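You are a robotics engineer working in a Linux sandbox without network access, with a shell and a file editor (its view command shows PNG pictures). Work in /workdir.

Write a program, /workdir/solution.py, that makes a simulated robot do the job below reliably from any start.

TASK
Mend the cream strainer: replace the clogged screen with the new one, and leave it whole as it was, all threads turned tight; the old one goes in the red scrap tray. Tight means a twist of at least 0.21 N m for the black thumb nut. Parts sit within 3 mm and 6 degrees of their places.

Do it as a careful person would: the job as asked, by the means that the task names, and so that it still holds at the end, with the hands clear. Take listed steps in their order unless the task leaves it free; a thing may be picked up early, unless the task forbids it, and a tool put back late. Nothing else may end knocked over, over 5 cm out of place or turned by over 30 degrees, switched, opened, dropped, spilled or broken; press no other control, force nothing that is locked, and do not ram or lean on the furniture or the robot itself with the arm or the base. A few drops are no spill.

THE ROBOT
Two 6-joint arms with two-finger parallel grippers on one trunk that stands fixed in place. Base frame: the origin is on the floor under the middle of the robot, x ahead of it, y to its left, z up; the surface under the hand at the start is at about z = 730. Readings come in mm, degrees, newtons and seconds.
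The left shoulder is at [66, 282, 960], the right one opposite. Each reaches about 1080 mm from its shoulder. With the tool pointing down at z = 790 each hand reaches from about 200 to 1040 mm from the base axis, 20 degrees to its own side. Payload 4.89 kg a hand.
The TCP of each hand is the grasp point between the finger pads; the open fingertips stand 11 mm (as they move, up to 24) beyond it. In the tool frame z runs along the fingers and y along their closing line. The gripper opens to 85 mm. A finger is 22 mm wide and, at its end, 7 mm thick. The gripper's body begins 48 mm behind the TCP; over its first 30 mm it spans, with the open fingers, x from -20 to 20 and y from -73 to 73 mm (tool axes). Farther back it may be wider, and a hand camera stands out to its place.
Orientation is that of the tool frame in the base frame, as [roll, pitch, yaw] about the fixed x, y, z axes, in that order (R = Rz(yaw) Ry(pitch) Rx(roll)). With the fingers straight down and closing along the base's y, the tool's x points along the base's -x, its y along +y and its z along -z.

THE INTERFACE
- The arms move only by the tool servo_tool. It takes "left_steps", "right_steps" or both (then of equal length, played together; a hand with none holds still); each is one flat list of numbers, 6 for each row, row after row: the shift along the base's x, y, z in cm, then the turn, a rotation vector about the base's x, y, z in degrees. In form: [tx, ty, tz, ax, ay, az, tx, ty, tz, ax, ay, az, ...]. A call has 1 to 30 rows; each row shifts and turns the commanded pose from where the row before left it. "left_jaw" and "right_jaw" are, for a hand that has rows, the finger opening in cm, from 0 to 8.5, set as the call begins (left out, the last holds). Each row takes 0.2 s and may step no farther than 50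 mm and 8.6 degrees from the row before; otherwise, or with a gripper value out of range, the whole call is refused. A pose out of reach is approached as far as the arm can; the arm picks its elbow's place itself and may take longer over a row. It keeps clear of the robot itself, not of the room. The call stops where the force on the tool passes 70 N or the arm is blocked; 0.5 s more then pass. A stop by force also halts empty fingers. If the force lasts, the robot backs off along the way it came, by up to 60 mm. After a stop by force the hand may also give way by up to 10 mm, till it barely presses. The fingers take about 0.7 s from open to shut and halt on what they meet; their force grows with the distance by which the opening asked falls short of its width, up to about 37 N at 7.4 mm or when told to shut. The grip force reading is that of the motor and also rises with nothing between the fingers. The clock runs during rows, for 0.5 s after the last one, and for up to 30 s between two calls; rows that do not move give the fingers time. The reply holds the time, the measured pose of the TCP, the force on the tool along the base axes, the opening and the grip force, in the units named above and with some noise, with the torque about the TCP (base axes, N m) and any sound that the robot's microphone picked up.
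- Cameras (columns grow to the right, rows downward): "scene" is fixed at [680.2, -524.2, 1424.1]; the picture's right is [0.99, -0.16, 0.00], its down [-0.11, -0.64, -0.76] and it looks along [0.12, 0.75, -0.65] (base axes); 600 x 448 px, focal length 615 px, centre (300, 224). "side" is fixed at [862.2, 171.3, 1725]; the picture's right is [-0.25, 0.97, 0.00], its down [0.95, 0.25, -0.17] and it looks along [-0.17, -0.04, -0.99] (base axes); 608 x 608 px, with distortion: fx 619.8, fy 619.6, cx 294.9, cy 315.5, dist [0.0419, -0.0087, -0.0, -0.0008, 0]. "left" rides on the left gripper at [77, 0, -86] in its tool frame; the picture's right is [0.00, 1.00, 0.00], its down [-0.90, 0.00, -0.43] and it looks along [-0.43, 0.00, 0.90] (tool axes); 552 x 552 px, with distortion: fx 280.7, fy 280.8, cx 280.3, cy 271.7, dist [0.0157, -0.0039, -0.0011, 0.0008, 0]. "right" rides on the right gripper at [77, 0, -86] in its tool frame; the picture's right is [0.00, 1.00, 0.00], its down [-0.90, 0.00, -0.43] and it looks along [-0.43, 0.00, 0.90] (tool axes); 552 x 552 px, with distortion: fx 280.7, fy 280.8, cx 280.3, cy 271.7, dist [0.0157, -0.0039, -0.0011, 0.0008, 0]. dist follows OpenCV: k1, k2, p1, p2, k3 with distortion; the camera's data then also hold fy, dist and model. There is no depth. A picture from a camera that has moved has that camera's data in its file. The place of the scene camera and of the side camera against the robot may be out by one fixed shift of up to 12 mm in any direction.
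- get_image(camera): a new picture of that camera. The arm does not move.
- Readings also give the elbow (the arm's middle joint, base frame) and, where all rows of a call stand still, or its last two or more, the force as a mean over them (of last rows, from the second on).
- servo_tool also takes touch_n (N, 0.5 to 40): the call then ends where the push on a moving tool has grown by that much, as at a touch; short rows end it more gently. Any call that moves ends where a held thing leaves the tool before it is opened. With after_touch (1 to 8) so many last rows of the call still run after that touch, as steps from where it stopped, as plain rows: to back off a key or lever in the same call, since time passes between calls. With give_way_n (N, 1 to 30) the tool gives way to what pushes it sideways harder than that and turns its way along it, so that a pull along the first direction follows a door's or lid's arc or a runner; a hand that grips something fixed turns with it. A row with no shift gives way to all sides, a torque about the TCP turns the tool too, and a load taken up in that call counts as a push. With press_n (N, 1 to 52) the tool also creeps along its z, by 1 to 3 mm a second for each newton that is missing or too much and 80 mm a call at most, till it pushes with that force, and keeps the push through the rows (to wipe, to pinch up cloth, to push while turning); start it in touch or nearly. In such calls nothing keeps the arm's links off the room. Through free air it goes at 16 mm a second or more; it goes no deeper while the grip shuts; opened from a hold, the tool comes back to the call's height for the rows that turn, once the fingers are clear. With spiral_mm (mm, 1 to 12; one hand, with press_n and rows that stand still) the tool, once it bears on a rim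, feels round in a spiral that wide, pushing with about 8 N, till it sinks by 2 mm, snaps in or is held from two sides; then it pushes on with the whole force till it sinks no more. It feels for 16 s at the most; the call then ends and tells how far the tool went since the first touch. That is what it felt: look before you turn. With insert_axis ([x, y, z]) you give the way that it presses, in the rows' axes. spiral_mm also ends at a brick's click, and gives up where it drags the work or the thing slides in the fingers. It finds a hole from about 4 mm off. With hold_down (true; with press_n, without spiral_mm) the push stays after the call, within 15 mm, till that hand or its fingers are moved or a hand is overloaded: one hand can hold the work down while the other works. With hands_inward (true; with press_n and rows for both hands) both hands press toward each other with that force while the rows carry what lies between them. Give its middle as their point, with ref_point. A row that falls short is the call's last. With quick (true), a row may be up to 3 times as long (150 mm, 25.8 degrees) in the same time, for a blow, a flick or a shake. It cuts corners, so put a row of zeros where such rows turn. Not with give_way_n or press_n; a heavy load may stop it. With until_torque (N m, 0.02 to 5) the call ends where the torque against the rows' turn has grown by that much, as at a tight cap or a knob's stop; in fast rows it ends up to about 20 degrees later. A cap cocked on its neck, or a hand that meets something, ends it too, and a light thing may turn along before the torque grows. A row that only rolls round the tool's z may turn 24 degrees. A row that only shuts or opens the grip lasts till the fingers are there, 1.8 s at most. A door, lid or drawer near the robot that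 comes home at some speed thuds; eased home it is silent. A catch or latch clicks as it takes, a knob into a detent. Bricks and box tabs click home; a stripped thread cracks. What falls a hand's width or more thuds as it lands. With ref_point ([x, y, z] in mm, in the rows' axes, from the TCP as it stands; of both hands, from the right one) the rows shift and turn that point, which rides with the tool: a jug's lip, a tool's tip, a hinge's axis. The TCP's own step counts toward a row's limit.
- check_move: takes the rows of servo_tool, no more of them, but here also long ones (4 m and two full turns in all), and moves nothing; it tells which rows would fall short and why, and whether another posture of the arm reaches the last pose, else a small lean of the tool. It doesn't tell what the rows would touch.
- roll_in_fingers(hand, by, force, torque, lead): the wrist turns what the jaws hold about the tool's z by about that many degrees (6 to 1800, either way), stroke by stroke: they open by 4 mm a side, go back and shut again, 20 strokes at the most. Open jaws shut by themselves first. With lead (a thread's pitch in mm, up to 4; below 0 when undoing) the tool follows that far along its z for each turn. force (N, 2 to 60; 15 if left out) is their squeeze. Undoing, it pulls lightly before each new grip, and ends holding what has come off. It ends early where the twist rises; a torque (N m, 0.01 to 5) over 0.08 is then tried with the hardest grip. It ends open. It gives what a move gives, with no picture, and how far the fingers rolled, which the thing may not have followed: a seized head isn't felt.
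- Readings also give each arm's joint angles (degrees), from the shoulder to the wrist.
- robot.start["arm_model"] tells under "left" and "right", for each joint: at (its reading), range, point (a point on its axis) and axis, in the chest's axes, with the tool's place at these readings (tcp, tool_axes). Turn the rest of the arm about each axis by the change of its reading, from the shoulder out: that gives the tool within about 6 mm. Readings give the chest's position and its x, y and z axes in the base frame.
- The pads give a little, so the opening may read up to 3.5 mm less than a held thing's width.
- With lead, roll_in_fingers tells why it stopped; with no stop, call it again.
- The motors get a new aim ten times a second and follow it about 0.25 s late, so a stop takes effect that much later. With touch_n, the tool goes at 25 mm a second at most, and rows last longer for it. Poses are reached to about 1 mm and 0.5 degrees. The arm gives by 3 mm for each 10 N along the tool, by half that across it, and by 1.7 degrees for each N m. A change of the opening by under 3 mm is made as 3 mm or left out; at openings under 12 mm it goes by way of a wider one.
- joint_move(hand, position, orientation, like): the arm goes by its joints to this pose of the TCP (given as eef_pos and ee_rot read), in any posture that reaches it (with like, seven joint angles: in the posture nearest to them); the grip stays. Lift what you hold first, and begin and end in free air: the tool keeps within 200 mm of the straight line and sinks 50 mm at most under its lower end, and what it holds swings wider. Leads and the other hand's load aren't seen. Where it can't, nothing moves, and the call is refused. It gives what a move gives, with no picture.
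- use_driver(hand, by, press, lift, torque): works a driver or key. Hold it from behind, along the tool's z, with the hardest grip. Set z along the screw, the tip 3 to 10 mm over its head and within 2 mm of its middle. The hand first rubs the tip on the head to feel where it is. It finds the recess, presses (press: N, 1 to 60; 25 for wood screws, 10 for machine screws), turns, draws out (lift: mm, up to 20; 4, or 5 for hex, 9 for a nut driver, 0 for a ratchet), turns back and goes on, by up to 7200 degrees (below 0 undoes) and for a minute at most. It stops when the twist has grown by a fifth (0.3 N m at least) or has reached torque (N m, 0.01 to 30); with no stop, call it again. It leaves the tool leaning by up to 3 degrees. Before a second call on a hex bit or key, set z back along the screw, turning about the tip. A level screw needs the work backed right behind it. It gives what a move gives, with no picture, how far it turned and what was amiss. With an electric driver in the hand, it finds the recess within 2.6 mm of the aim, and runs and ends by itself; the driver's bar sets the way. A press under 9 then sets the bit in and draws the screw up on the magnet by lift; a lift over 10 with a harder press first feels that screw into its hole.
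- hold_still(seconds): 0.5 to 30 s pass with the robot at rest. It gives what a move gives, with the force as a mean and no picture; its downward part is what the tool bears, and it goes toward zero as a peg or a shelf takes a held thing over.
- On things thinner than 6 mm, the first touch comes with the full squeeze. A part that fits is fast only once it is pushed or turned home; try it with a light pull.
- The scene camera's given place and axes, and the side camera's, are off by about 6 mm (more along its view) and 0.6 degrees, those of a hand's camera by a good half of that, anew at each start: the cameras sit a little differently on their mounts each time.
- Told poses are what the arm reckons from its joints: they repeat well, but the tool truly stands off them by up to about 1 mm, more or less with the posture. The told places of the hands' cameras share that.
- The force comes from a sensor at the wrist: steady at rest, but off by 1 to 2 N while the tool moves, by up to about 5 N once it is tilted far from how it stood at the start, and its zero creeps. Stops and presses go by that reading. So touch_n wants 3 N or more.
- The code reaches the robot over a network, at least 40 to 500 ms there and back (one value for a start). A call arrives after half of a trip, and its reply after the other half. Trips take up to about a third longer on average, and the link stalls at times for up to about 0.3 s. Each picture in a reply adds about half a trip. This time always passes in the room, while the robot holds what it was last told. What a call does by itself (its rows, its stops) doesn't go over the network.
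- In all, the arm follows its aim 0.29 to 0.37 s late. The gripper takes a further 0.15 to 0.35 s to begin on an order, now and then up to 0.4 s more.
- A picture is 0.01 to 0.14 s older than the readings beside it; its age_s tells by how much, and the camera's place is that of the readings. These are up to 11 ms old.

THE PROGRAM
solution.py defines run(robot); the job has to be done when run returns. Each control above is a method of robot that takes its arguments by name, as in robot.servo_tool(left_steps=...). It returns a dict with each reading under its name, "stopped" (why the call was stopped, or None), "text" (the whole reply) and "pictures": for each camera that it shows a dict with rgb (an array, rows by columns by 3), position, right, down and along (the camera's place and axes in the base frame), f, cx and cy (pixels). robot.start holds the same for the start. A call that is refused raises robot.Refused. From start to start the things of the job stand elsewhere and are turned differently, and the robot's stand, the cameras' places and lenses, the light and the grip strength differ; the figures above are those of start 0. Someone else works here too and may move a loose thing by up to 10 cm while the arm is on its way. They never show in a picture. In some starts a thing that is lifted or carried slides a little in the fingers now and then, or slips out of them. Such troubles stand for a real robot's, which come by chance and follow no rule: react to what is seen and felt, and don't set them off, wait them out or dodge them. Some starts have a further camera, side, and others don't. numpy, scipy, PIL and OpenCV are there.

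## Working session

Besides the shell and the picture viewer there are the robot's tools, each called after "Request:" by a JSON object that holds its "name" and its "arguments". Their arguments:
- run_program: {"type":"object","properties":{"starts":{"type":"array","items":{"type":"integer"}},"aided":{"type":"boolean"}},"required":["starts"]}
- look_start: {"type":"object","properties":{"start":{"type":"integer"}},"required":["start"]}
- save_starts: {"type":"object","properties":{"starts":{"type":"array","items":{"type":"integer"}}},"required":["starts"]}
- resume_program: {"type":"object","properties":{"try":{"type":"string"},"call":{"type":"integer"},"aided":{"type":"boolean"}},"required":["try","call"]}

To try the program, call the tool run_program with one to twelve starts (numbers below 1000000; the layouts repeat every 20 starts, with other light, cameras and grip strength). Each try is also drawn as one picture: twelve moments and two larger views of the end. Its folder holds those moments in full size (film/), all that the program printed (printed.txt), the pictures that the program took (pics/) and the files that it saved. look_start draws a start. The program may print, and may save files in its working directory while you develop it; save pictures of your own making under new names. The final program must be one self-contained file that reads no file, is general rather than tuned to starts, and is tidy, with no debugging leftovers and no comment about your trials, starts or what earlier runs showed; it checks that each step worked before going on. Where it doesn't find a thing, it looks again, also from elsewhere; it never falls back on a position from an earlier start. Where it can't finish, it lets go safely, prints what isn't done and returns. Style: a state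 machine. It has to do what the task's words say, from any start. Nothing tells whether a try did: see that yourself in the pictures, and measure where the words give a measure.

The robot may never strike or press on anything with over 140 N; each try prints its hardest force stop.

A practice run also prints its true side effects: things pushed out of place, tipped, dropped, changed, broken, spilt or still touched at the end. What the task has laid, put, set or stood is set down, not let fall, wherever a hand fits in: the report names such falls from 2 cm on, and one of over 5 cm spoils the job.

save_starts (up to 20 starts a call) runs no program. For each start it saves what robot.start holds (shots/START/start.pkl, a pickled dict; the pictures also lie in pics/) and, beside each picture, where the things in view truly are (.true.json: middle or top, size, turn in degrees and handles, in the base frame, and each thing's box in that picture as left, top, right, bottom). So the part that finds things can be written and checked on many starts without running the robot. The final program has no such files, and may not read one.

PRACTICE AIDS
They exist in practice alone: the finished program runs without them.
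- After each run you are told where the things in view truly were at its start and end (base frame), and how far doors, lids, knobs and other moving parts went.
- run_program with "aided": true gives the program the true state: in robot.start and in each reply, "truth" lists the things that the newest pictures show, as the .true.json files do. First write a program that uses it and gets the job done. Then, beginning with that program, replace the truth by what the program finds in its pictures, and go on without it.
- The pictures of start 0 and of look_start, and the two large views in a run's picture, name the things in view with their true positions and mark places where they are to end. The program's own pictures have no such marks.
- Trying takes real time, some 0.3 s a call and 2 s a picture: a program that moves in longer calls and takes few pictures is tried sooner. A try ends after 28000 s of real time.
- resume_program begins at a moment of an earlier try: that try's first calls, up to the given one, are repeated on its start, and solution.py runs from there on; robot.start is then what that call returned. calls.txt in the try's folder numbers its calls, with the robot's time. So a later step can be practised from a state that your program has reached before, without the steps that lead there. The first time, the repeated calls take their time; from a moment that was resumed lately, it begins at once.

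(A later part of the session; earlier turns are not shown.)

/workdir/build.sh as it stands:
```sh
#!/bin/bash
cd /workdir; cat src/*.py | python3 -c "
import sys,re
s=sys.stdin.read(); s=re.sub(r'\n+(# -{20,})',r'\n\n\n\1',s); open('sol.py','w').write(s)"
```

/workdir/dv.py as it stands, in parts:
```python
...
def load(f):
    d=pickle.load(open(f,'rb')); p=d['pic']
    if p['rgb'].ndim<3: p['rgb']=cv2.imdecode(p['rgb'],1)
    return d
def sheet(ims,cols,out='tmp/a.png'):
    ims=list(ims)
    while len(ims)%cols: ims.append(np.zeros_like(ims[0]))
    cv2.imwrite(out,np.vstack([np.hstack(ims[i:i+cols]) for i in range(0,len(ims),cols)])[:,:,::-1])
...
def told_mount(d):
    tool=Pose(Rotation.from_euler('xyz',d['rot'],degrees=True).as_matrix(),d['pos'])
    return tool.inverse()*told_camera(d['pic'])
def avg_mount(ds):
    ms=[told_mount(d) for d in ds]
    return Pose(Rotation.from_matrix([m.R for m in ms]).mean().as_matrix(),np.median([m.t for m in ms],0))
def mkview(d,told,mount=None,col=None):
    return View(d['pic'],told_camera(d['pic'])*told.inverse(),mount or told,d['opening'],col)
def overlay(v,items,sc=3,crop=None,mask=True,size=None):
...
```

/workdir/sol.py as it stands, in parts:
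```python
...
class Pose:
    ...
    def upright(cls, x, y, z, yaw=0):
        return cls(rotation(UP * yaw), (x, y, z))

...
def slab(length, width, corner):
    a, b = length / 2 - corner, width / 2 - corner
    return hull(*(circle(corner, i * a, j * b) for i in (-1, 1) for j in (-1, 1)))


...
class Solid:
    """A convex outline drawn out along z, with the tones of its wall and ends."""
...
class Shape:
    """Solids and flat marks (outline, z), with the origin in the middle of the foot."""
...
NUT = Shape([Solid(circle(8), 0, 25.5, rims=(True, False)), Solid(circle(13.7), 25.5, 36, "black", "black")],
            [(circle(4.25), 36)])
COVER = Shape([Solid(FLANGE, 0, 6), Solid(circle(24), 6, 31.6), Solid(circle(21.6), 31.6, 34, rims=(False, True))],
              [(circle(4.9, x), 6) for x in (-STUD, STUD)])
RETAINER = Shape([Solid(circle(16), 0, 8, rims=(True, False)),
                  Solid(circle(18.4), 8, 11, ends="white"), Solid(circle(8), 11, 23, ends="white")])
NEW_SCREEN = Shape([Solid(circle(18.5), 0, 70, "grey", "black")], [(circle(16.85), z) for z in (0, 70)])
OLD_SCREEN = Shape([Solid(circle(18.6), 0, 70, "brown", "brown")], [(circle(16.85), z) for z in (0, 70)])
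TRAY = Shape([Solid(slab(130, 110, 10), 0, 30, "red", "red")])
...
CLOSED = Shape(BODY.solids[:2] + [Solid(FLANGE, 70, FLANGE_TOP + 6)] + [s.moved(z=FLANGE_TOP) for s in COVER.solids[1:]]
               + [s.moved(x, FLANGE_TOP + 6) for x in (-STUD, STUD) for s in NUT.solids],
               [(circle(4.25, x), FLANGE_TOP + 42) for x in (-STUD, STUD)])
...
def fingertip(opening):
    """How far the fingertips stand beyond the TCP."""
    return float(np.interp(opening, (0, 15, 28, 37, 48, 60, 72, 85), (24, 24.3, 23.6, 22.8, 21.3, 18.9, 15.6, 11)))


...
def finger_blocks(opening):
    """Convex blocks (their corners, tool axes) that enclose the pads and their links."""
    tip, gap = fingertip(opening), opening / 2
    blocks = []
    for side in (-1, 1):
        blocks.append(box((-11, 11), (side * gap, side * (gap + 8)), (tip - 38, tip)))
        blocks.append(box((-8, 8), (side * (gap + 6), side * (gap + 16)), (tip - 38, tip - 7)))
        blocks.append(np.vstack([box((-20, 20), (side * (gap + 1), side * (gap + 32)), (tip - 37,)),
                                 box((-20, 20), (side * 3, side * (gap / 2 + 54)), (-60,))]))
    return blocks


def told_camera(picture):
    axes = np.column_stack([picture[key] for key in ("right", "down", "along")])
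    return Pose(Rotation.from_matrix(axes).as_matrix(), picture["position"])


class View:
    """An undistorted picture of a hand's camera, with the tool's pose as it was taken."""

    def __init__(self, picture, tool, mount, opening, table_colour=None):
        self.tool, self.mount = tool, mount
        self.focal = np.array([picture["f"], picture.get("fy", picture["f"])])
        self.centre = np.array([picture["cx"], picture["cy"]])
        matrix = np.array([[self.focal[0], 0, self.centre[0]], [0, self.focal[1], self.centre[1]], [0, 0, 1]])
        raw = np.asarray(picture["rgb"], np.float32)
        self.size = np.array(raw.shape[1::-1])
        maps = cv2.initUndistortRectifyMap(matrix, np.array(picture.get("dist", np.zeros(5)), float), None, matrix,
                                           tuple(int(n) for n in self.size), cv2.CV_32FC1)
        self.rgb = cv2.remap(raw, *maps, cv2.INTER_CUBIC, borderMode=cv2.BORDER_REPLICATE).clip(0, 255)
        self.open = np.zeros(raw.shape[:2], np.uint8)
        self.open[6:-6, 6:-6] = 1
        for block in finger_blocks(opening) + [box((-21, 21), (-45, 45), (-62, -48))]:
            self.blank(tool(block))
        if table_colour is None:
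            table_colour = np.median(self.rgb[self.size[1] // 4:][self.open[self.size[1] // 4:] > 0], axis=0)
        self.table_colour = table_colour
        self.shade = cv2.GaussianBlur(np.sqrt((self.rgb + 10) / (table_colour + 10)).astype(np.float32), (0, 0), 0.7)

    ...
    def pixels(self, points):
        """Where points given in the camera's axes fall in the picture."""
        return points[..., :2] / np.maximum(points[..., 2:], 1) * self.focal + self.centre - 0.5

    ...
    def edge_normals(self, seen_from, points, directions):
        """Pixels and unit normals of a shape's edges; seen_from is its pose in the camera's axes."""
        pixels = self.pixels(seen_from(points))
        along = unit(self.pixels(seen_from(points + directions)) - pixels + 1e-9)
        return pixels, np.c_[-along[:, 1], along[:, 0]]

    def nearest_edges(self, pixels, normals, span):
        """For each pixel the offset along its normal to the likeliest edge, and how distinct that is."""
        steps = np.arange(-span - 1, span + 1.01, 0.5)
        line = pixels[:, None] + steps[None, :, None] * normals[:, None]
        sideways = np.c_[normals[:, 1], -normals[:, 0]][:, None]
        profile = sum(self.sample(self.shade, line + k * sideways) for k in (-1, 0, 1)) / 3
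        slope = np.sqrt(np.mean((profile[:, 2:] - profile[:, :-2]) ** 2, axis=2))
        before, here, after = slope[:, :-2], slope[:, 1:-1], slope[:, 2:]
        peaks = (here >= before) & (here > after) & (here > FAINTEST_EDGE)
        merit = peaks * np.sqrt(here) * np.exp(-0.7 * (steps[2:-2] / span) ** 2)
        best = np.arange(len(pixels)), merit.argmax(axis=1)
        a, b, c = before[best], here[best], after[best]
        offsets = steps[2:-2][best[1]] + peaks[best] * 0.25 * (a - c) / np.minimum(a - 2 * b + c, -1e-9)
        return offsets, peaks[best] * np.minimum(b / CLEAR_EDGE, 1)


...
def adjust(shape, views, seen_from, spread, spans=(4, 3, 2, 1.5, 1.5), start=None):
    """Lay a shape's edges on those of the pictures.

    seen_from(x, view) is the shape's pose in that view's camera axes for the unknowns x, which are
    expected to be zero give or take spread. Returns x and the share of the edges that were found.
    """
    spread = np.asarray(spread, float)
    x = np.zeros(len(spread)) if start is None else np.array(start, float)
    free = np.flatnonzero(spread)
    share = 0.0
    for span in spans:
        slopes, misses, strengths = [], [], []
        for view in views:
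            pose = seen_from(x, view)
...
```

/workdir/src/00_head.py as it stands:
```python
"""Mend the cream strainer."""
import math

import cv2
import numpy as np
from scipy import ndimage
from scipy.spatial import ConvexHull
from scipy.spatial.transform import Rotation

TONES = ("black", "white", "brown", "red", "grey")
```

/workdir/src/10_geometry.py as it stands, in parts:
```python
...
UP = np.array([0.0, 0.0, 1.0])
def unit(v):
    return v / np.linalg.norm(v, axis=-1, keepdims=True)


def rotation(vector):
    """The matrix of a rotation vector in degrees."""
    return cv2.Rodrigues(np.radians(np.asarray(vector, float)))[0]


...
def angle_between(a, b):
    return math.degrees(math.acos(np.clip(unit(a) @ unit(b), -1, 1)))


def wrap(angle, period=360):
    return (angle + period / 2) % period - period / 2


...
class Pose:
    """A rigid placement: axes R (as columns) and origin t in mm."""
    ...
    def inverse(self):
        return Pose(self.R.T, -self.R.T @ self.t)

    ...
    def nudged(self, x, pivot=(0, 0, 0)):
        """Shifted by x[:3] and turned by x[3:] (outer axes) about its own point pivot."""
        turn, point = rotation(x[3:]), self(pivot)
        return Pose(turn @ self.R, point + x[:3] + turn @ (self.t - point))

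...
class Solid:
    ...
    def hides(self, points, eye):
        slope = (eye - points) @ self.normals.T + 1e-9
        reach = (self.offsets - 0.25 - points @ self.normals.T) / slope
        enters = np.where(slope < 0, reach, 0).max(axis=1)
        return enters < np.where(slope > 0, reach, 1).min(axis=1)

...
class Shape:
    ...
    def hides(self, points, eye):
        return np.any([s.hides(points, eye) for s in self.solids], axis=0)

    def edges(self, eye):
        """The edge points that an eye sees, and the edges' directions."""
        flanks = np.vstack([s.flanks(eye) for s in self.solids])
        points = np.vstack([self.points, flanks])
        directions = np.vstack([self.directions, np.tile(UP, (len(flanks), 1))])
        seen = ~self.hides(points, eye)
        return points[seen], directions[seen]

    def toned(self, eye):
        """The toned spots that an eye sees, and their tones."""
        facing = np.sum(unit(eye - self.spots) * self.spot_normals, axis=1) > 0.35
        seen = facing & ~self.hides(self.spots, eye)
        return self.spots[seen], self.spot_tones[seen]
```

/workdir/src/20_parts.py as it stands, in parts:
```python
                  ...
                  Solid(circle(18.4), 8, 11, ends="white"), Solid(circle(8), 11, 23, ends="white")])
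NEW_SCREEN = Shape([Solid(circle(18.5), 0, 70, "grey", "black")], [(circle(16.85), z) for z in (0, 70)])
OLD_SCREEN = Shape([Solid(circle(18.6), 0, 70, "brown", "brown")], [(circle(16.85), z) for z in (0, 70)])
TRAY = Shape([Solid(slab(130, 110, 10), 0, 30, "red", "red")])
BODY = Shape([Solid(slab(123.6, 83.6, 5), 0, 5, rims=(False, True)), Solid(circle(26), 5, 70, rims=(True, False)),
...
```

View /workdir/tmp/a.png

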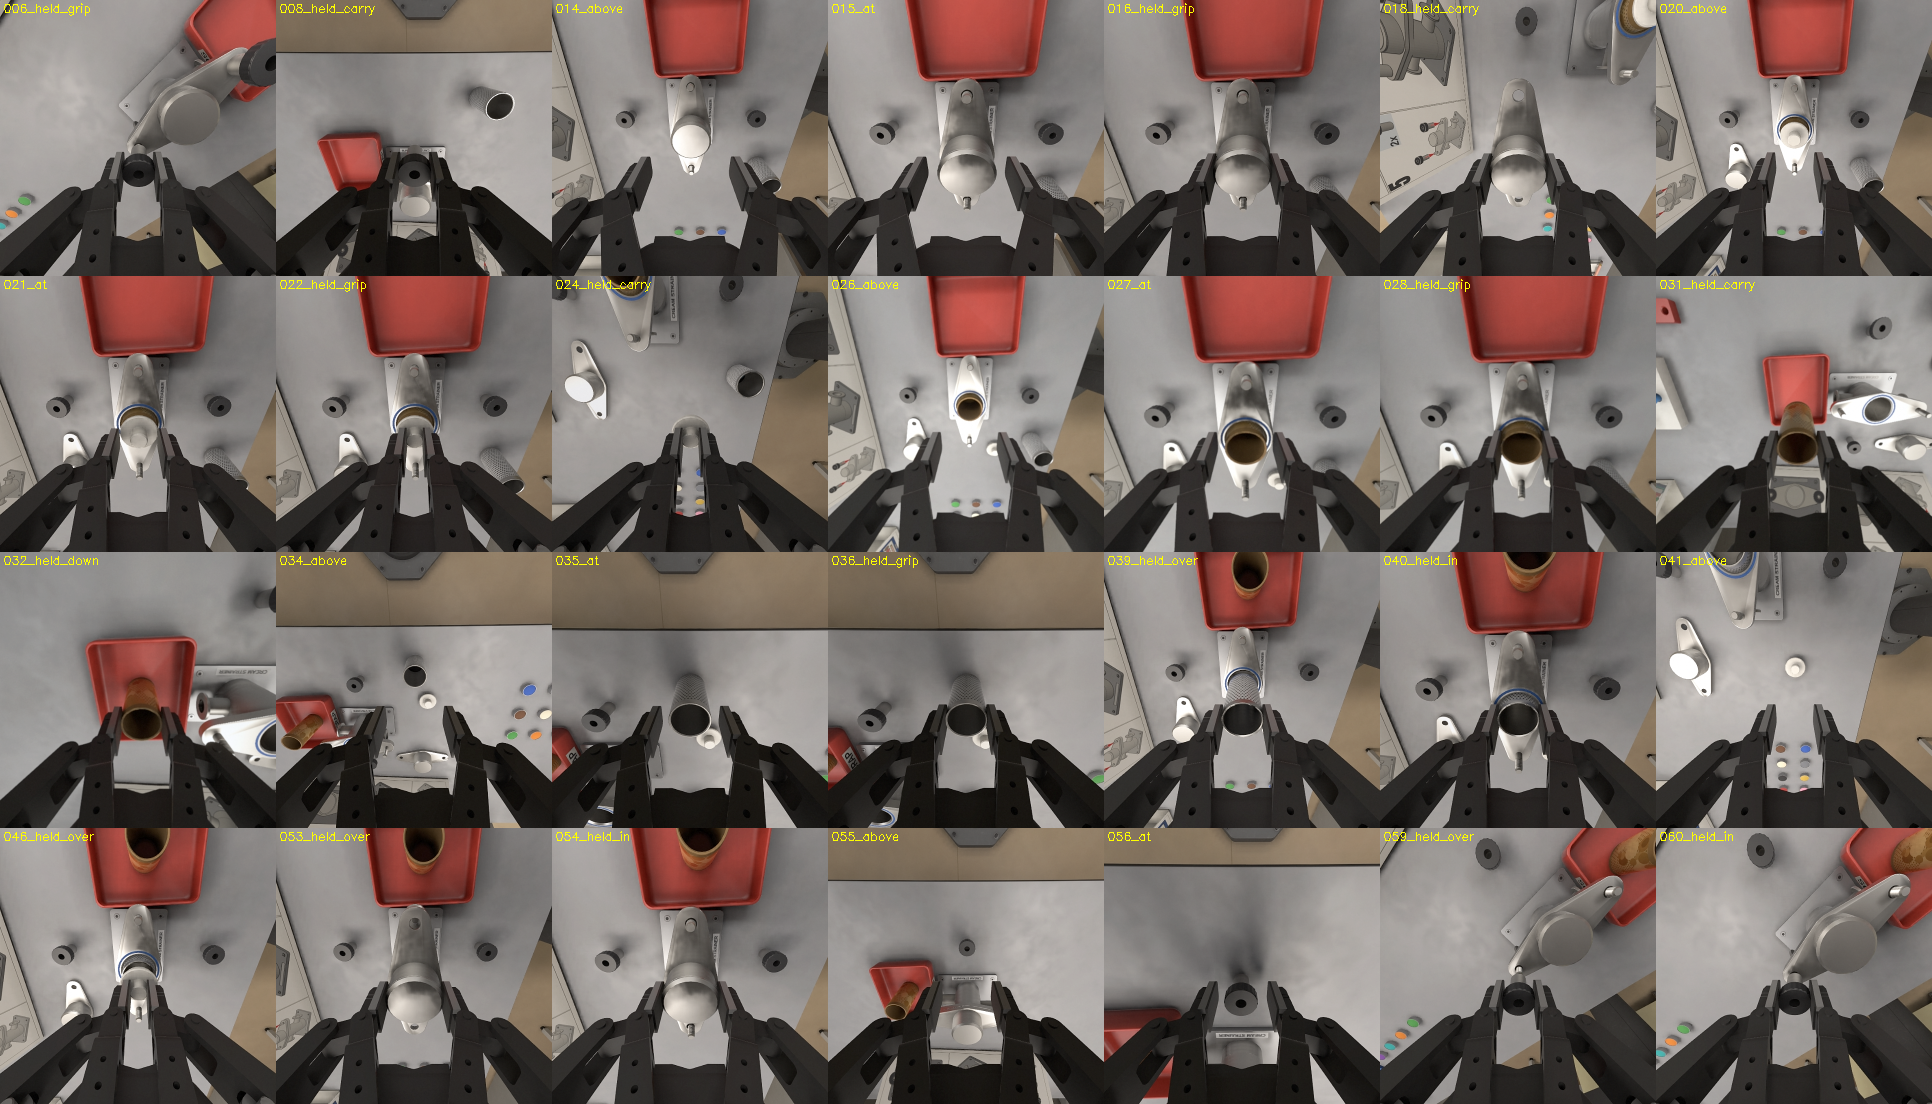

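```bash
cd /workdir && python3 - <<'E'
import re
s=open('src/10_geometry.py').read()
s=s.replace('''    def edges(self, eye):
        """The edge points that an eye sees, and the edges' directions."""
        flanks = np.vstack([s.flanks(eye) for s in self.solids])
        points = np.vstack([self.points, flanks])
        directions = np.vstack([self.directions, np.tile(UP, (len(flanks), 1))])
''','''    def edges(self, eye, most=1000):
        """The edge points that an eye sees, and the edges' directions."""
        flanks = np.vstack([s.flanks(eye) for s in self.solids])
        every = math.ceil((len(self.points) + len(flanks)) / most)
        points = np.vstack([self.points, flanks])[::every]
        directions = np.vstack([self.directions, np.tile(UP, (len(flanks), 1))])[::every]
''')
s=s.replace('''        return self.spots[seen], self.spot_tones[seen]
''','''        return self.spots[seen], self.spot_tones[seen]

    def resting(self, R, xy, level):
        """The pose with these axes that has its middle over xy and its lowest point on a level."""
        return Pose(R, (*(xy - (R @ self.middle)[:2]), level - (self.corners @ R[2]).min()))
''')
open('src/10_geometry.py','w').write(s)
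s=open('src/00_head.py').read()
s=s.replace("import math\n","import math\nfrom enum import Enum\nfrom functools import cached_property\n")
open('src/00_head.py','w').write(s)
E
cat > src/30_vision.py <<'E'

# ---------------------------------------------------------------- vision

FAINTEST_EDGE, CLEAR_EDGE = 0.008, 0.03     # change of shade per pixel
EDGE_DIRECTIONS = 8


def fingertip(opening):
    """How far the fingertips stand beyond the TCP."""
    return float(np.interp(opening, (0, 15, 28, 37, 48, 60, 72, 85), (24, 24.3, 23.6, 22.8, 21.3, 18.9, 15.6, 11)))


def box(x, y, z):
    return np.array([(i, j, k) for i in x for j in y for k in z], float)


def finger_blocks(opening):
    """Convex blocks (their corners, tool axes) that enclose the pads and their links."""
    tip, gap = fingertip(opening), opening / 2
    blocks = []
    for side in (-1, 1):
        blocks.append(box((-11, 11), (side * gap, side * (gap + 8)), (tip - 38, tip)))
        blocks.append(box((-8, 8), (side * (gap + 6), side * (gap + 16)), (tip - 38, tip - 7)))
        blocks.append(np.vstack([box((-20, 20), (side * (gap + 1), side * (gap + 32)), (tip - 37,)),
                                 box((-20, 20), (side * 3, side * (gap / 2 + 54)), (-60,))]))
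    return blocks


def told_camera(picture):
    axes = np.column_stack([picture[key] for key in ("right", "down", "along")])
    return Pose(Rotation.from_matrix(axes).as_matrix(), picture["position"])


def ramp(values, low, high):
    return np.clip((values - low) / (high - low), 0, 1)


class View:
    """An undistorted picture of a hand's camera, with the tool's pose as it was taken."""

    def __init__(self, picture, tool, mount, opening, bench_colour=None):
        self.tool, self.mount = tool, mount
        self.focal = np.array([picture["f"], picture.get("fy", picture["f"])])
        self.centre = np.array([picture["cx"], picture["cy"]])
        matrix = np.array([[self.focal[0], 0, self.centre[0]], [0, self.focal[1], self.centre[1]], [0, 0, 1]])
        raw = np.asarray(picture["rgb"], np.float32)
        self.size = np.array(raw.shape[1::-1])
        maps = cv2.initUndistortRectifyMap(matrix, np.array(picture.get("dist", np.zeros(5)), float), None, matrix,
                                           tuple(int(n) for n in self.size), cv2.CV_32FC1)
        self.rgb = cv2.remap(raw, *maps, cv2.INTER_CUBIC, borderMode=cv2.BORDER_REPLICATE).clip(0, 255)
        self.open = np.zeros(raw.shape[:2], np.uint8)
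        self.open[6:-6, 6:-6] = 1
        for block in finger_blocks(opening) + [box((-21, 21), (-45, 45), (-62, -48))]:
            self.paint(self.open, tool(block), 0)
        if bench_colour is None:
            bench_colour = np.median(self.rgb[self.size[1] // 4:][self.open[self.size[1] // 4:] > 0], axis=0)
        self.bench_colour = bench_colour
        self.shade = cv2.GaussianBlur(np.sqrt((self.rgb + 10) / (bench_colour + 10)).astype(np.float32), (0, 0), 0.7)

    @property
    def camera(self):
        return self.tool * self.mount

    def pixels(self, points):
        """Where points given in the camera's axes fall in the picture."""
        return points[..., :2] / np.maximum(points[..., 2:], 1) * self.focal + self.centre - 0.5

    def project(self, points):
        return self.pixels(self.camera.inverse()(points))

    def on_level(self, pixels, z):
        """Where the rays of pixels meet a height."""
        camera = self.camera
        rays = np.c_[(pixels + 0.5 - self.centre) / self.focal, np.ones(len(pixels))] @ camera.R.T
        return camera.t + rays * (z - camera.t[2]) / np.minimum(rays[:, 2:], -0.01)

    def paint(self, mask, corners, value, border=3):
        """Fill the part of a mask that a convex body covers."""
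        outline = cv2.convexHull(self.project(corners).round().astype(np.int32))
        cv2.fillConvexPoly(mask, outline, value)
        cv2.polylines(mask, [outline], True, value, border)

    def cells(self, pixels):
        """Rows and columns of pixels; those outside fall on the closed border."""
        cells = np.clip(np.rint(pixels).astype(int), 0, self.size - 1)
        return cells[..., 1], cells[..., 0]

    def shows(self, points, others=()):
        """Which points (camera's axes) are hidden neither by the gripper nor by the other things."""
        shown, camera = self.open[self.cells(self.pixels(points))] > 0, self.camera
        for other in others:
            own_axes = other.pose.inverse() * camera
            shown &= ~other.shape.hides(own_axes(points), own_axes.t)
        return shown

    def sample(self, image, pixels):
        grid = pixels.astype(np.float32)
        return cv2.remap(image, grid[..., 0], grid[..., 1], cv2.INTER_CUBIC, borderMode=cv2.BORDER_REPLICATE)

    def edge_normals(self, seen_from, points, directions):
        """Pixels and unit normals of a shape's edges; seen_from is its pose in the camera's axes."""
        pixels = self.pixels(seen_from(points))
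        along = unit(self.pixels(seen_from(points + directions)) - pixels + 1e-9)
        return pixels, np.c_[-along[:, 1], along[:, 0]]

    def nearest_edges(self, pixels, normals, span):
        """For each pixel the offset along its normal to the likeliest edge, and how distinct that is."""
        steps = np.arange(-span - 1, span + 1.01, 0.5)
        line = pixels[:, None] + steps[None, :, None] * normals[:, None]
        sideways = np.c_[normals[:, 1], -normals[:, 0]][:, None]
        profile = sum(self.sample(self.shade, line + k * sideways) for k in (-1, 0, 1)) / 3
        slope = np.sqrt(np.mean((profile[:, 2:] - profile[:, :-2]) ** 2, axis=2))
        before, here, after = slope[:, :-2], slope[:, 1:-1], slope[:, 2:]
        peaks = (here >= before) & (here > after) & (here > FAINTEST_EDGE)
        merit = peaks * np.sqrt(here) * np.exp(-0.7 * (steps[2:-2] / span) ** 2)
        best = np.arange(len(pixels)), merit.argmax(axis=1)
        a, b, c = before[best], here[best], after[best]
        offsets = steps[2:-2][best[1]] + peaks[best] * 0.25 * (a - c) / np.minimum(a - 2 * b + c, -1e-9)
        return offsets, peaks[best] * np.minimum(b / CLEAR_EDGE, 1)

    @cached_property
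    def edge_maps(self):
        """For each direction of the normal, how distinct an edge lies at or beside each pixel."""
        dx, dy = (cv2.Sobel(self.shade, cv2.CV_32F, i, 1 - i, scale=1 / 8) for i in (1, 0))
        slopes = [np.sqrt(np.mean((dx * math.cos(a) + dy * math.sin(a)) ** 2, axis=2))
                  for a in np.arange(EDGE_DIRECTIONS) * np.pi / EDGE_DIRECTIONS]
        maps = [ramp(slope - 1.5 * slopes[i - EDGE_DIRECTIONS // 2], FAINTEST_EDGE / 2, CLEAR_EDGE * 0.7)
                for i, slope in enumerate(slopes)]
        return np.array([cv2.dilate(m, np.ones((3, 3), np.uint8)) for m in maps])

    @cached_property
    def tone_maps(self):
        """For each of TONES, how well each pixel has it."""
        colour = cv2.GaussianBlur(self.shade, (0, 0), 1.0) ** 2
        light = colour.mean(axis=2)
        reddish, yellowish = colour[..., 0] / colour[..., 1], colour[..., 1] / colour[..., 2]
        grey = ramp(np.maximum(np.abs(np.log(reddish)), np.abs(np.log(yellowish))), 0.3, 0.15)
        red = ramp(reddish / yellowish, 1.15, 1.35) * ramp(reddish, 1.25, 1.45)
        brown = ramp(reddish, 1.0, 1.1) * ramp(yellowish, 1.05, 1.2)
        return np.array([grey * ramp(light, 0.9, 0.65), grey * ramp(light, 0.4, 0.8), brown, red, grey])


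def adjust(shape, views, seen_from, spread, spans=(4, 3, 2, 1.5, 1.5), others=()):
    """Lay a shape's edges on those of the pictures.

    seen_from(x, view) is the shape's pose in that view's camera axes for the unknowns x, which are
    expected to be zero give or take spread. Returns x.
    """
    spread = np.asarray(spread, float)
    x, free = np.zeros(len(spread)), np.flatnonzero(spread)
    for span in spans:
        slopes, misses, strengths = [], [], []
        for view in views:
            pose = seen_from(x, view)
            points, directions = shape.edges(pose.inverse().t)
            shown = view.shows(pose(points), others)
            if shown.sum() < 8:
                continue
            points = points[shown]
            pixels, normals = view.edge_normals(pose, points, directions[shown])
            miss, strength = view.nearest_edges(pixels, normals, span)
            moved = [view.pixels(seen_from(x + 0.01 * np.eye(len(x))[i], view)(points)) for i in free]
            slopes.append(np.column_stack([100 * np.sum((m - pixels) * normals, axis=1) for m in moved]))
            misses.append(miss)
            strengths.append(strength)
        if not slopes:
            break
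        slope, miss, strength = np.vstack(slopes), np.concatenate(misses), np.concatenate(strengths)
        step = np.zeros(len(free))
        for _ in range(4):
            weight = strength / (1 + ((miss - slope @ step) / (span / 3)) ** 2) / (span / 2) ** 2
            normal = (slope.T * weight) @ slope + np.diag(spread[free] ** -2)
            step = np.linalg.solve(normal, (slope.T * weight) @ miss - x[free] / spread[free] ** 2)
        x[free] += step
    return x


def refine(shape, pose, views, spread, spans=(4, 3, 2, 1.5, 1.5), others=()):
    """The pose near the given one that fits the pictures best."""
    def seen_from(x, view):
        return view.camera.inverse() * pose.nudged(x, shape.middle)

    return pose.nudged(adjust(shape, views, seen_from, spread, spans, others), shape.middle)


def agreement(shape, pose, views, others=()):
    """From 0 to 1, how well the pictures show the shape's edges and tones at this pose."""
    edges, tones, total = [], [], 0
    for view in views:
        seen_from = view.camera.inverse() * pose
        eye = seen_from.inverse().t
        points, directions = shape.edges(eye)
        total += len(points) / len(views)
        shown = view.shows(seen_from(points), others)
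        if shown.any():
            pixels, normals = view.edge_normals(seen_from, points[shown], directions[shown])
            miss, strength = view.nearest_edges(pixels, normals, 2)
            aligned = view.edge_maps[(direction_bins(normals), *view.cells(pixels))]
            edges += list((strength * np.minimum(aligned * 3, 1)) ** 0.5 * ramp(np.abs(miss), 1.5, 0.7))
        spots, wanted = shape.toned(eye)
        shown = view.shows(seen_from(spots), others)
        tones += list(view.tone_maps[(wanted[shown], *view.cells(view.pixels(seen_from(spots[shown]))))])
    return sum(edges) / max(len(edges), 0.5 * total, 1) * (min(1, 0.2 + np.mean(tones)) if tones else 1)


def direction_bins(normals):
    return np.rint(np.arctan2(normals[:, 1], normals[:, 0]) / np.pi * EDGE_DIRECTIONS).astype(int) % EDGE_DIRECTIONS


def stand_outs(shape, view, orientations, level, near, radius, covered=()):
    """(merit, pose) of the best-looking poses on a level, by a sweep over one picture."""
    usable = view.open.copy()
    for corners in covered:
        view.paint(usable, corners, 0, 1)
    edge_maps = np.array([m - 0.6 * cv2.blur(m, (21, 21)) for m in view.edge_maps]) * usable
    tone_maps, to_camera, found = view.tone_maps * usable, view.camera.inverse(), []
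    tile = np.mgrid[0:60:2.5, 0:60:2.5].reshape(2, -1).T

    def mean_at(maps, layers, points, shifts):
        cells = view.cells(view.pixels(points[None] + shifts[:, None]))
        return maps[(layers, *cells)].sum(axis=1) / np.maximum(usable[cells].sum(axis=1), 0.7 * len(points))

    for R in orientations:
        height = shape.resting(R, np.zeros(2), level)(shape.middle)[2]
        for corner in np.mgrid[0:view.size[0]:60, 0:view.size[1]:60].reshape(2, -1).T:
            places = view.on_level(corner + tile, height)
            places = places[(np.linalg.norm(places[:, :2] - near[:2], axis=1) < radius)
                            & (view.open[view.cells(corner + tile)] > 0)]
            if not len(places):
                continue
            seen_from = to_camera * shape.resting(R, places.mean(axis=0)[:2], level)
            eye, shifts = seen_from.inverse().t, (places - places.mean(axis=0)) @ to_camera.R.T
            spots, tones = shape.toned(eye)
            toned = mean_at(tone_maps, tones, seen_from(spots), shifts) if len(spots) else np.ones(len(places))
            likely = toned > 0.45
            if not likely.any():
                continue
            points, directions = shape.edges(eye, 130)
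            bins = direction_bins(view.edge_normals(seen_from, points, directions)[1])
            merit = mean_at(edge_maps, bins, seen_from(points), shifts[likely]) * (0.2 + toned[likely])
            found.append((merit.max(), shape.resting(R, places[likely][merit.argmax(), :2], level)))
    return sorted(found, key=lambda entry: -entry[0])
E
./build.sh; cat > t4.py <<'E'
from dv import *
import time
class Th:
    def __init__(s,shape,pose): s.shape,s.pose=shape,pose
NAME={'black thumb nut':NUT,'strainer cover':COVER,'screen retainer':RETAINER,'new screen':NEW_SCREEN,'clogged screen':OLD_SCREEN,'red scrap tray':TRAY}
def best(shape,views,ors,level,near,radius,others=(),K=6):
    c=stand_outs(shape,views[0],ors,level,np.array(near),radius)
    keep=[]
    for m,p in c:
        if all(np.linalg.norm(p(shape.middle)-q(shape.middle))>12 or angle_between(p.axis,q.axis)>25 for _,q in keep): keep.append((m,p))
        if len(keep)>=K: break
    out=[]
    for m,p in keep:
        p=refine(shape,p,views,[5,5,0,0,0,5],others=others); out.append((agreement(shape,p,views,others),m,p))
    return sorted(out,key=lambda e:-e[0])
yaws=lambda st,n=180:[rotation(UP*a) for a in np.arange(0,n,st)]
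if __name__=='__main__':
  for s in range(6):
    d=load(f'runs/007_start{s}/v000_survey.pkl'); v=mkview(d,told_mount(d)); T={t['name']:t for t in d['truth']}
    for nm,sh,ors in (('strainer cover',CLOSED,yaws(6)),('red scrap tray',TRAY,yaws(6)),('new screen',NEW_SCREEN,[np.eye(3)])):
        t0=time.time(); o=best(sh,[v],ors,730,(680,20),450)
        print(s,nm,f'{time.time()-t0:.1f}s','err',(o[0][2].t[:2]-T[nm]['centre'][:2]).round(1),round(wrap(o[0][2].yaw-T[nm]['yaw'],180),1),[(round(a,2),round(float(m),2),int(np.linalg.norm(p.t[:2]-T[nm]['centre'][:2]))) for a,m,p in o[:4]])
E
python3 t4.py 2>&1 | sed 's/np.float64//g;s/np.float32//g'
```

```text
0 strainer cover 6.1s err [-0.2  0.5] 0.1 [((0.88), 0.71, 0), ((0.35), 0.26, 343), ((0.34), 0.26, 313), ((0.31), 0.25, 270)]
0 red scrap tray 5.8s err [0.2 0.7] -0.5 [((0.73), 0.75, 0), ((0.64), 0.54, 14), ((0.41), 0.23, 27), ((0.34), 0.26, 13)]
0 new screen 0.2s err [-0.6  0.5] 70.1 [((0.67), 0.85, 0), ((0.62), 0.6, 166), ((0.55), 0.62, 248), ((0.53), 0.52, 317)]
1 strainer cover 4.6s err [ 1.6 -0.3] 0.3 [((0.74), 0.83, 1), ((0.4), 0.32, 456), ((0.38), 0.3, 13), ((0.29), 0.32, 386)]
1 red scrap tray 4.8s err [-13.5  25. ] -89.7 [((0.45), 0.34, 28), ((0.39), 0.63, 6), ((0.35), 0.38, 14), ((0.27), 0.3, 8)]
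1 new screen 0.3s err [ 0.7 -1.8] -26.5 [((0.65), 0.78, 1), ((0.59), 0.68, 421), ((0.49), 0.42, 204), ((0.48), 0.42, 318)]
2 strainer cover 5.6s err [2.7 2.9] 0.3 [((0.77), 0.72, 3), ((0.32), 0.25, 40), ((0.31), 0.28, 205), ((0.3), 0.27, 52)]
2 red scrap tray 4.6s err [-0.6 17.4] 90.0 [((0.52), 0.5, 17), ((0.48), 0.78, 5), ((0.32), 0.28, 23), ((0.31), 0.24, 32)]
2 new screen 0.3s err [3.7 2.9] -19.0 [((0.74), 0.88, 4), ((0.7), 0.59, 446), ((0.65), 0.53, 402), ((0.5), 0.54, 230)]
3 strainer cover 4.7s err [-1.  -1.8] 0.0 [((0.84), 0.76, 2), ((0.36), 0.29, 439), ((0.33), 0.27, 452), ((0.29), 0.26, 223)]
3 red scrap tray 4.5s err [-0.2 -0.8] 0.6 [((0.43), 0.63, 0), ((0.3), 0.19, 25), ((0.29), 0.23, 10), ((0.26), 0.3, 9)]
3 new screen 0.2s err [-0.6 -2.3] -84.3 [((0.82), 0.87, 2), ((0.61), 0.61, 426), ((0.59), 0.59, 405), ((0.56), 0.56, 565)]
4 strainer cover 5.5s err [-3.5  2.2] -0.2 [((0.82), 0.72, 4), ((0.35), 0.26, 22), ((0.29), 0.23, 248), ((0.23), 0.27, 269)]
4 red scrap tray 5.8s err [-3.7  2.3] 0.0 [((0.45), 0.8, 4), ((0.36), 0.42, 20), ((0.24), 0.21, 9), ((0.22), 0.2, 22)]
4 new screen 0.2s err [ 151.8 -126.1] 69.6 [((0.63), 0.58, 197), ((0.6), 0.87, 3), ((0.45), 0.57, 121), ((0.42), 0.48, 232)]
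5 strainer cover 6.4s err [-2.9 -0.9] -0.2 [((0.82), 0.74, 3), ((0.32), 0.27, 25), ((0.32), 0.28, 290), ((0.28), 0.28, 255)]
5 red scrap tray 6.2s err [-3.6 -1.5] -0.4 [((0.55), 0.81, 3), ((0.51), 0.51, 10), ((0.44), 0.47, 19), ((0.42), 0.28, 21)]
5 new screen 0.3s err [-6.3  0.7] -26.9 [((0.72), 0.89, 6), ((0.69), 0.6, 412), ((0.44), 0.51, 365), ((0.43), 0.47, 413)]
```

```bash
cd /workdir && cat > tmp/m.py <<'E'
import sys; sys.path.insert(0,'.')
from t4 import *
def calib(run):
    ds=[load(f) for f in sorted(glob.glob(f'{run}/v*calib.pkl'))]
    told=avg_mount(ds); v0=mkview(load(f'{run}/v000_survey.pkl'),told)
    vs=[mkview(d,told,col=v0.bench_colour) for d in ds]
    c=[t for t in ds[0]['truth'] if t['name']=='strainer cover'][0]['centre']
    S=Pose.upright(c[0],c[1],730,90)
    f=lambda x,v:(v.tool*v.mount.nudged(x[6:])).inverse()*S.nudged(x[:6])
    x=adjust(CLOSED,vs,f,[5,5,0,0,0,2,3,3,3,.5,.5,.5],spans=(12,10,8,6,4,3,2,1.5,1.5))
    m=told.nudged(x[6:])
    for v in vs+[v0]: v.mount=m
    return told,m,v0.bench_colour,S.nudged(x[:6]),[v0]+vs,{t['name']:t for t in load(f'{run}/v000_survey.pkl')['truth']}
import pickle
if __name__=='__main__':
  ims=[]
  for s in (1,3,4):
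    told,m,col,S,vs,T=calib(f'runs/007_start{s}')
    t=T['red scrap tray']; p=Pose.upright(*t['centre'][:2],730,t['yaw'])
    for v in (vs[0],vs[2],vs[5]): ims.append(overlay(v,[(TRAY,p)],2,size=220))
    t=T['new screen']; p=Pose.upright(*t['centre'][:2],730,t['yaw'])
    ims.append(overlay(vs[0],[(NEW_SCREEN,p)],5.5,size=80)[:440,:440])
  sheet(ims,4)
E
cp tmp/m.py t5.py; python3 tmp/m.py
```

```text
(no output)
```

View /workdir/tmp/a.png

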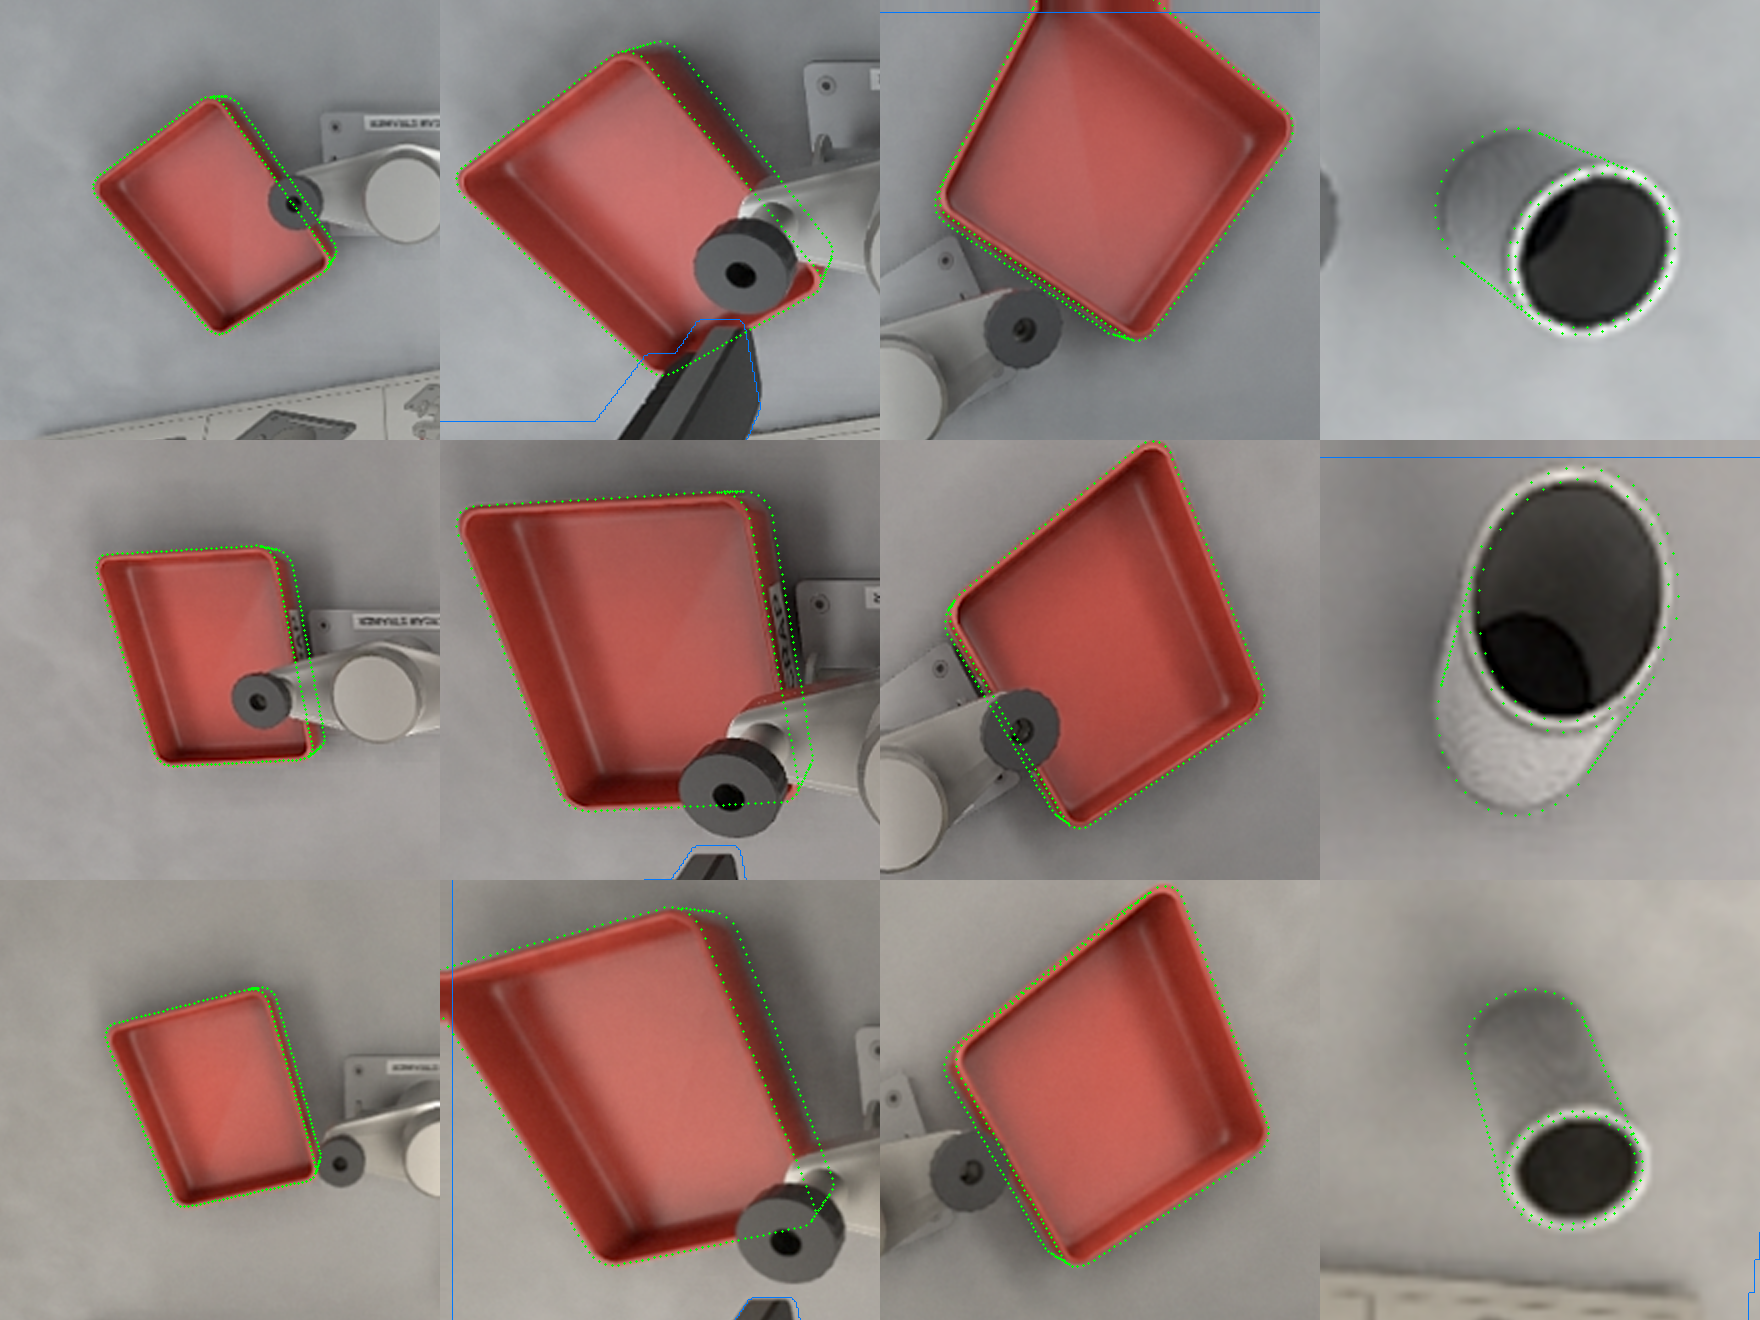

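```bash
cd /workdir && python3 - <<'E'
s=open('src/20_parts.py').read()
s=s.replace('TRAY = Shape([Solid(slab(130, 110, 10), 0, 30, "red", "red")])','''TRAY = Shape([Solid(slab(121, 101, 6), 0, 27, rims=(True, False)),
              Solid(slab(128, 108, 9), 27, 30, ends="red", rims=(False, True))])''')
s=s.replace('"grey", "black")]','"grey", "hollow")]')
open('src/20_parts.py','w').write(s)
s=open('src/00_head.py').read()
s=s.replace('("black", "white"','("hollow", "black", "white"')
open('src/00_head.py','w').write(s)
s=open('src/30_vision.py').read()
s=s.replace('''        return np.array([grey * ramp(light, 0.9, 0.65), grey * ramp(light, 0.4, 0.8), brown, red, grey])''','''        return np.array([ramp(light, 0.6, 0.35), grey * ramp(light, 0.9, 0.65), grey * ramp(light, 0.4, 0.8),
                         brown, red, grey])''')
open('src/30_vision.py','w').write(s)
E
./build.sh; cat > tmp/m.py <<'E'
import sys; sys.path.insert(0,'.')
from t5 import *
for s in range(6):
    told,m,col,S,vs,T=calib(f'runs/007_start{s}')
    oth=[Th(CLOSED,S)]
    for nm,sh,ors in (('red scrap tray',TRAY,yaws(6)),('new screen',NEW_SCREEN,[np.eye(3)])):
      for V in ([vs[0]],[vs[0],vs[4],vs[5]]):
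        t0=time.time(); o=best(sh,V,ors,730,(680,20),450,oth)
        print(s,nm,len(V),f'{time.time()-t0:.1f}s','err',(o[0][2].t[:2]-T[nm]['centre'][:2]).round(1),round(wrap(o[0][2].yaw-T[nm]['yaw'],180),1),' '.join(f"({a:.2f} {m:.2f} {np.linalg.norm(p.t[:2]-T[nm]['centre'][:2]):.0f})" for a,m,p in o[:4]))
E
python3 tmp/m.py
```

```text
0 red scrap tray 1 4.3s err [-1.9  1.7] -0.4 (0.89 0.74 3) (0.80 0.54 17) (0.45 0.21 26) (0.29 0.21 26)
0 red scrap tray 3 4.6s err [-1.4  0. ] -0.0 (0.72 0.74 1) (0.52 0.54 14) (0.32 0.21 27) (0.31 0.21 27)
0 new screen 1 0.2s err [-1.1 -0.3] 70.3 (0.71 0.86 1) (0.58 0.47 167) (0.56 0.57 243) (0.51 0.44 312)
0 new screen 3 0.4s err [-0.2 -0. ] 71.1 (0.71 0.86 0) (0.55 0.57 243) (0.51 0.44 312) (0.36 0.39 380)
1 red scrap tray 1 4.7s err [-1.2  0.5] 0.3 (0.95 0.67 1) (0.40 0.42 9) (0.33 0.21 38) (0.28 0.26 14)
1 red scrap tray 3 4.1s err [-0.2 -1.7] -0.6 (0.67 0.67 2) (0.38 0.42 10) (0.26 0.21 39) (0.20 0.26 13)
1 new screen 1 0.2s err [0.3 0.1] -26.6 (0.61 0.78 0) (0.50 0.50 428) (0.45 0.34 394) (0.37 0.35 240)
1 new screen 3 0.3s err [0.5 0.2] -28.0 (0.68 0.78 0) (0.50 0.50 428) (0.45 0.34 394) (0.37 0.37 206)
2 red scrap tray 1 4.5s err [0.9 1.7] 0.4 (0.93 0.77 2) (0.60 0.56 11) (0.43 0.45 18) (0.37 0.24 42)
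2 red scrap tray 3 5.3s err [4.  0.5] 0.2 (0.72 0.77 4) (0.67 0.56 12) (0.36 0.45 18) (0.32 0.24 45)
2 new screen 1 0.3s err [0.3 0.6] -19.0 (0.65 0.88 1) (0.56 0.46 447) (0.53 0.40 401) (0.45 0.43 477)
2 new screen 3 0.4s err [ 0.9 -0.3] -17.9 (0.70 0.88 1) (0.46 0.40 401) (0.44 0.46 447) (0.42 0.43 477)
3 red scrap tray 1 4.7s err [-0.8  0.6] -0.4 (0.86 0.63 1) (0.48 0.40 14) (0.47 0.41 11) (0.38 0.24 15)
3 red scrap tray 3 4.8s err [-0.3 -0.4] -1.7 (0.78 0.63 1) (0.48 0.40 14) (0.42 0.41 11) (0.35 0.24 15)
3 new screen 1 0.3s err [-0.3 -1.2] -84.4 (0.80 0.87 1) (0.58 0.53 406) (0.50 0.47 428) (0.49 0.42 567)
3 new screen 3 0.3s err [-0.3 -1.1] -82.7 (0.70 0.87 1) (0.50 0.47 428) (0.49 0.42 567) (0.47 0.53 405)
4 red scrap tray 1 3.9s err [2.4 2.5] 0.4 (0.79 0.80 3) (0.41 0.20 33) (0.32 0.34 11) (0.26 0.16 53)
4 red scrap tray 3 4.9s err [2.6 0.8] 0.3 (0.63 0.80 3) (0.26 0.34 11) (0.25 0.20 35) (0.17 0.16 51)
4 new screen 1 0.3s err [1.  1.2] 69.8 (0.60 0.87 2) (0.51 0.44 200) (0.39 0.38 208) (0.35 0.47 230)
4 new screen 3 0.3s err [-0.4  0.8] 67.2 (0.76 0.87 1) (0.51 0.44 200) (0.39 0.38 208) (0.33 0.47 230)
5 red scrap tray 1 4.4s err [-1.6  0.6] -0.2 (0.88 0.79 2) (0.68 0.41 17) (0.66 0.36 14) (0.53 0.40 20)
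5 red scrap tray 3 4.2s err [-1.3  0.7] -0.2 (0.89 0.79 2) (0.65 0.41 17) (0.56 0.64 13) (0.50 0.36 15)
5 new screen 1 0.3s err [-3.   1.2] -25.3 (0.68 0.89 3) (0.57 0.43 414) (0.44 0.44 367) (0.43 0.39 415)
5 new screen 3 0.5s err [ 0.5 -0.3] -27.3 (0.79 0.89 1) (0.53 0.43 414) (0.40 0.43 472) (0.38 0.44 367)
```

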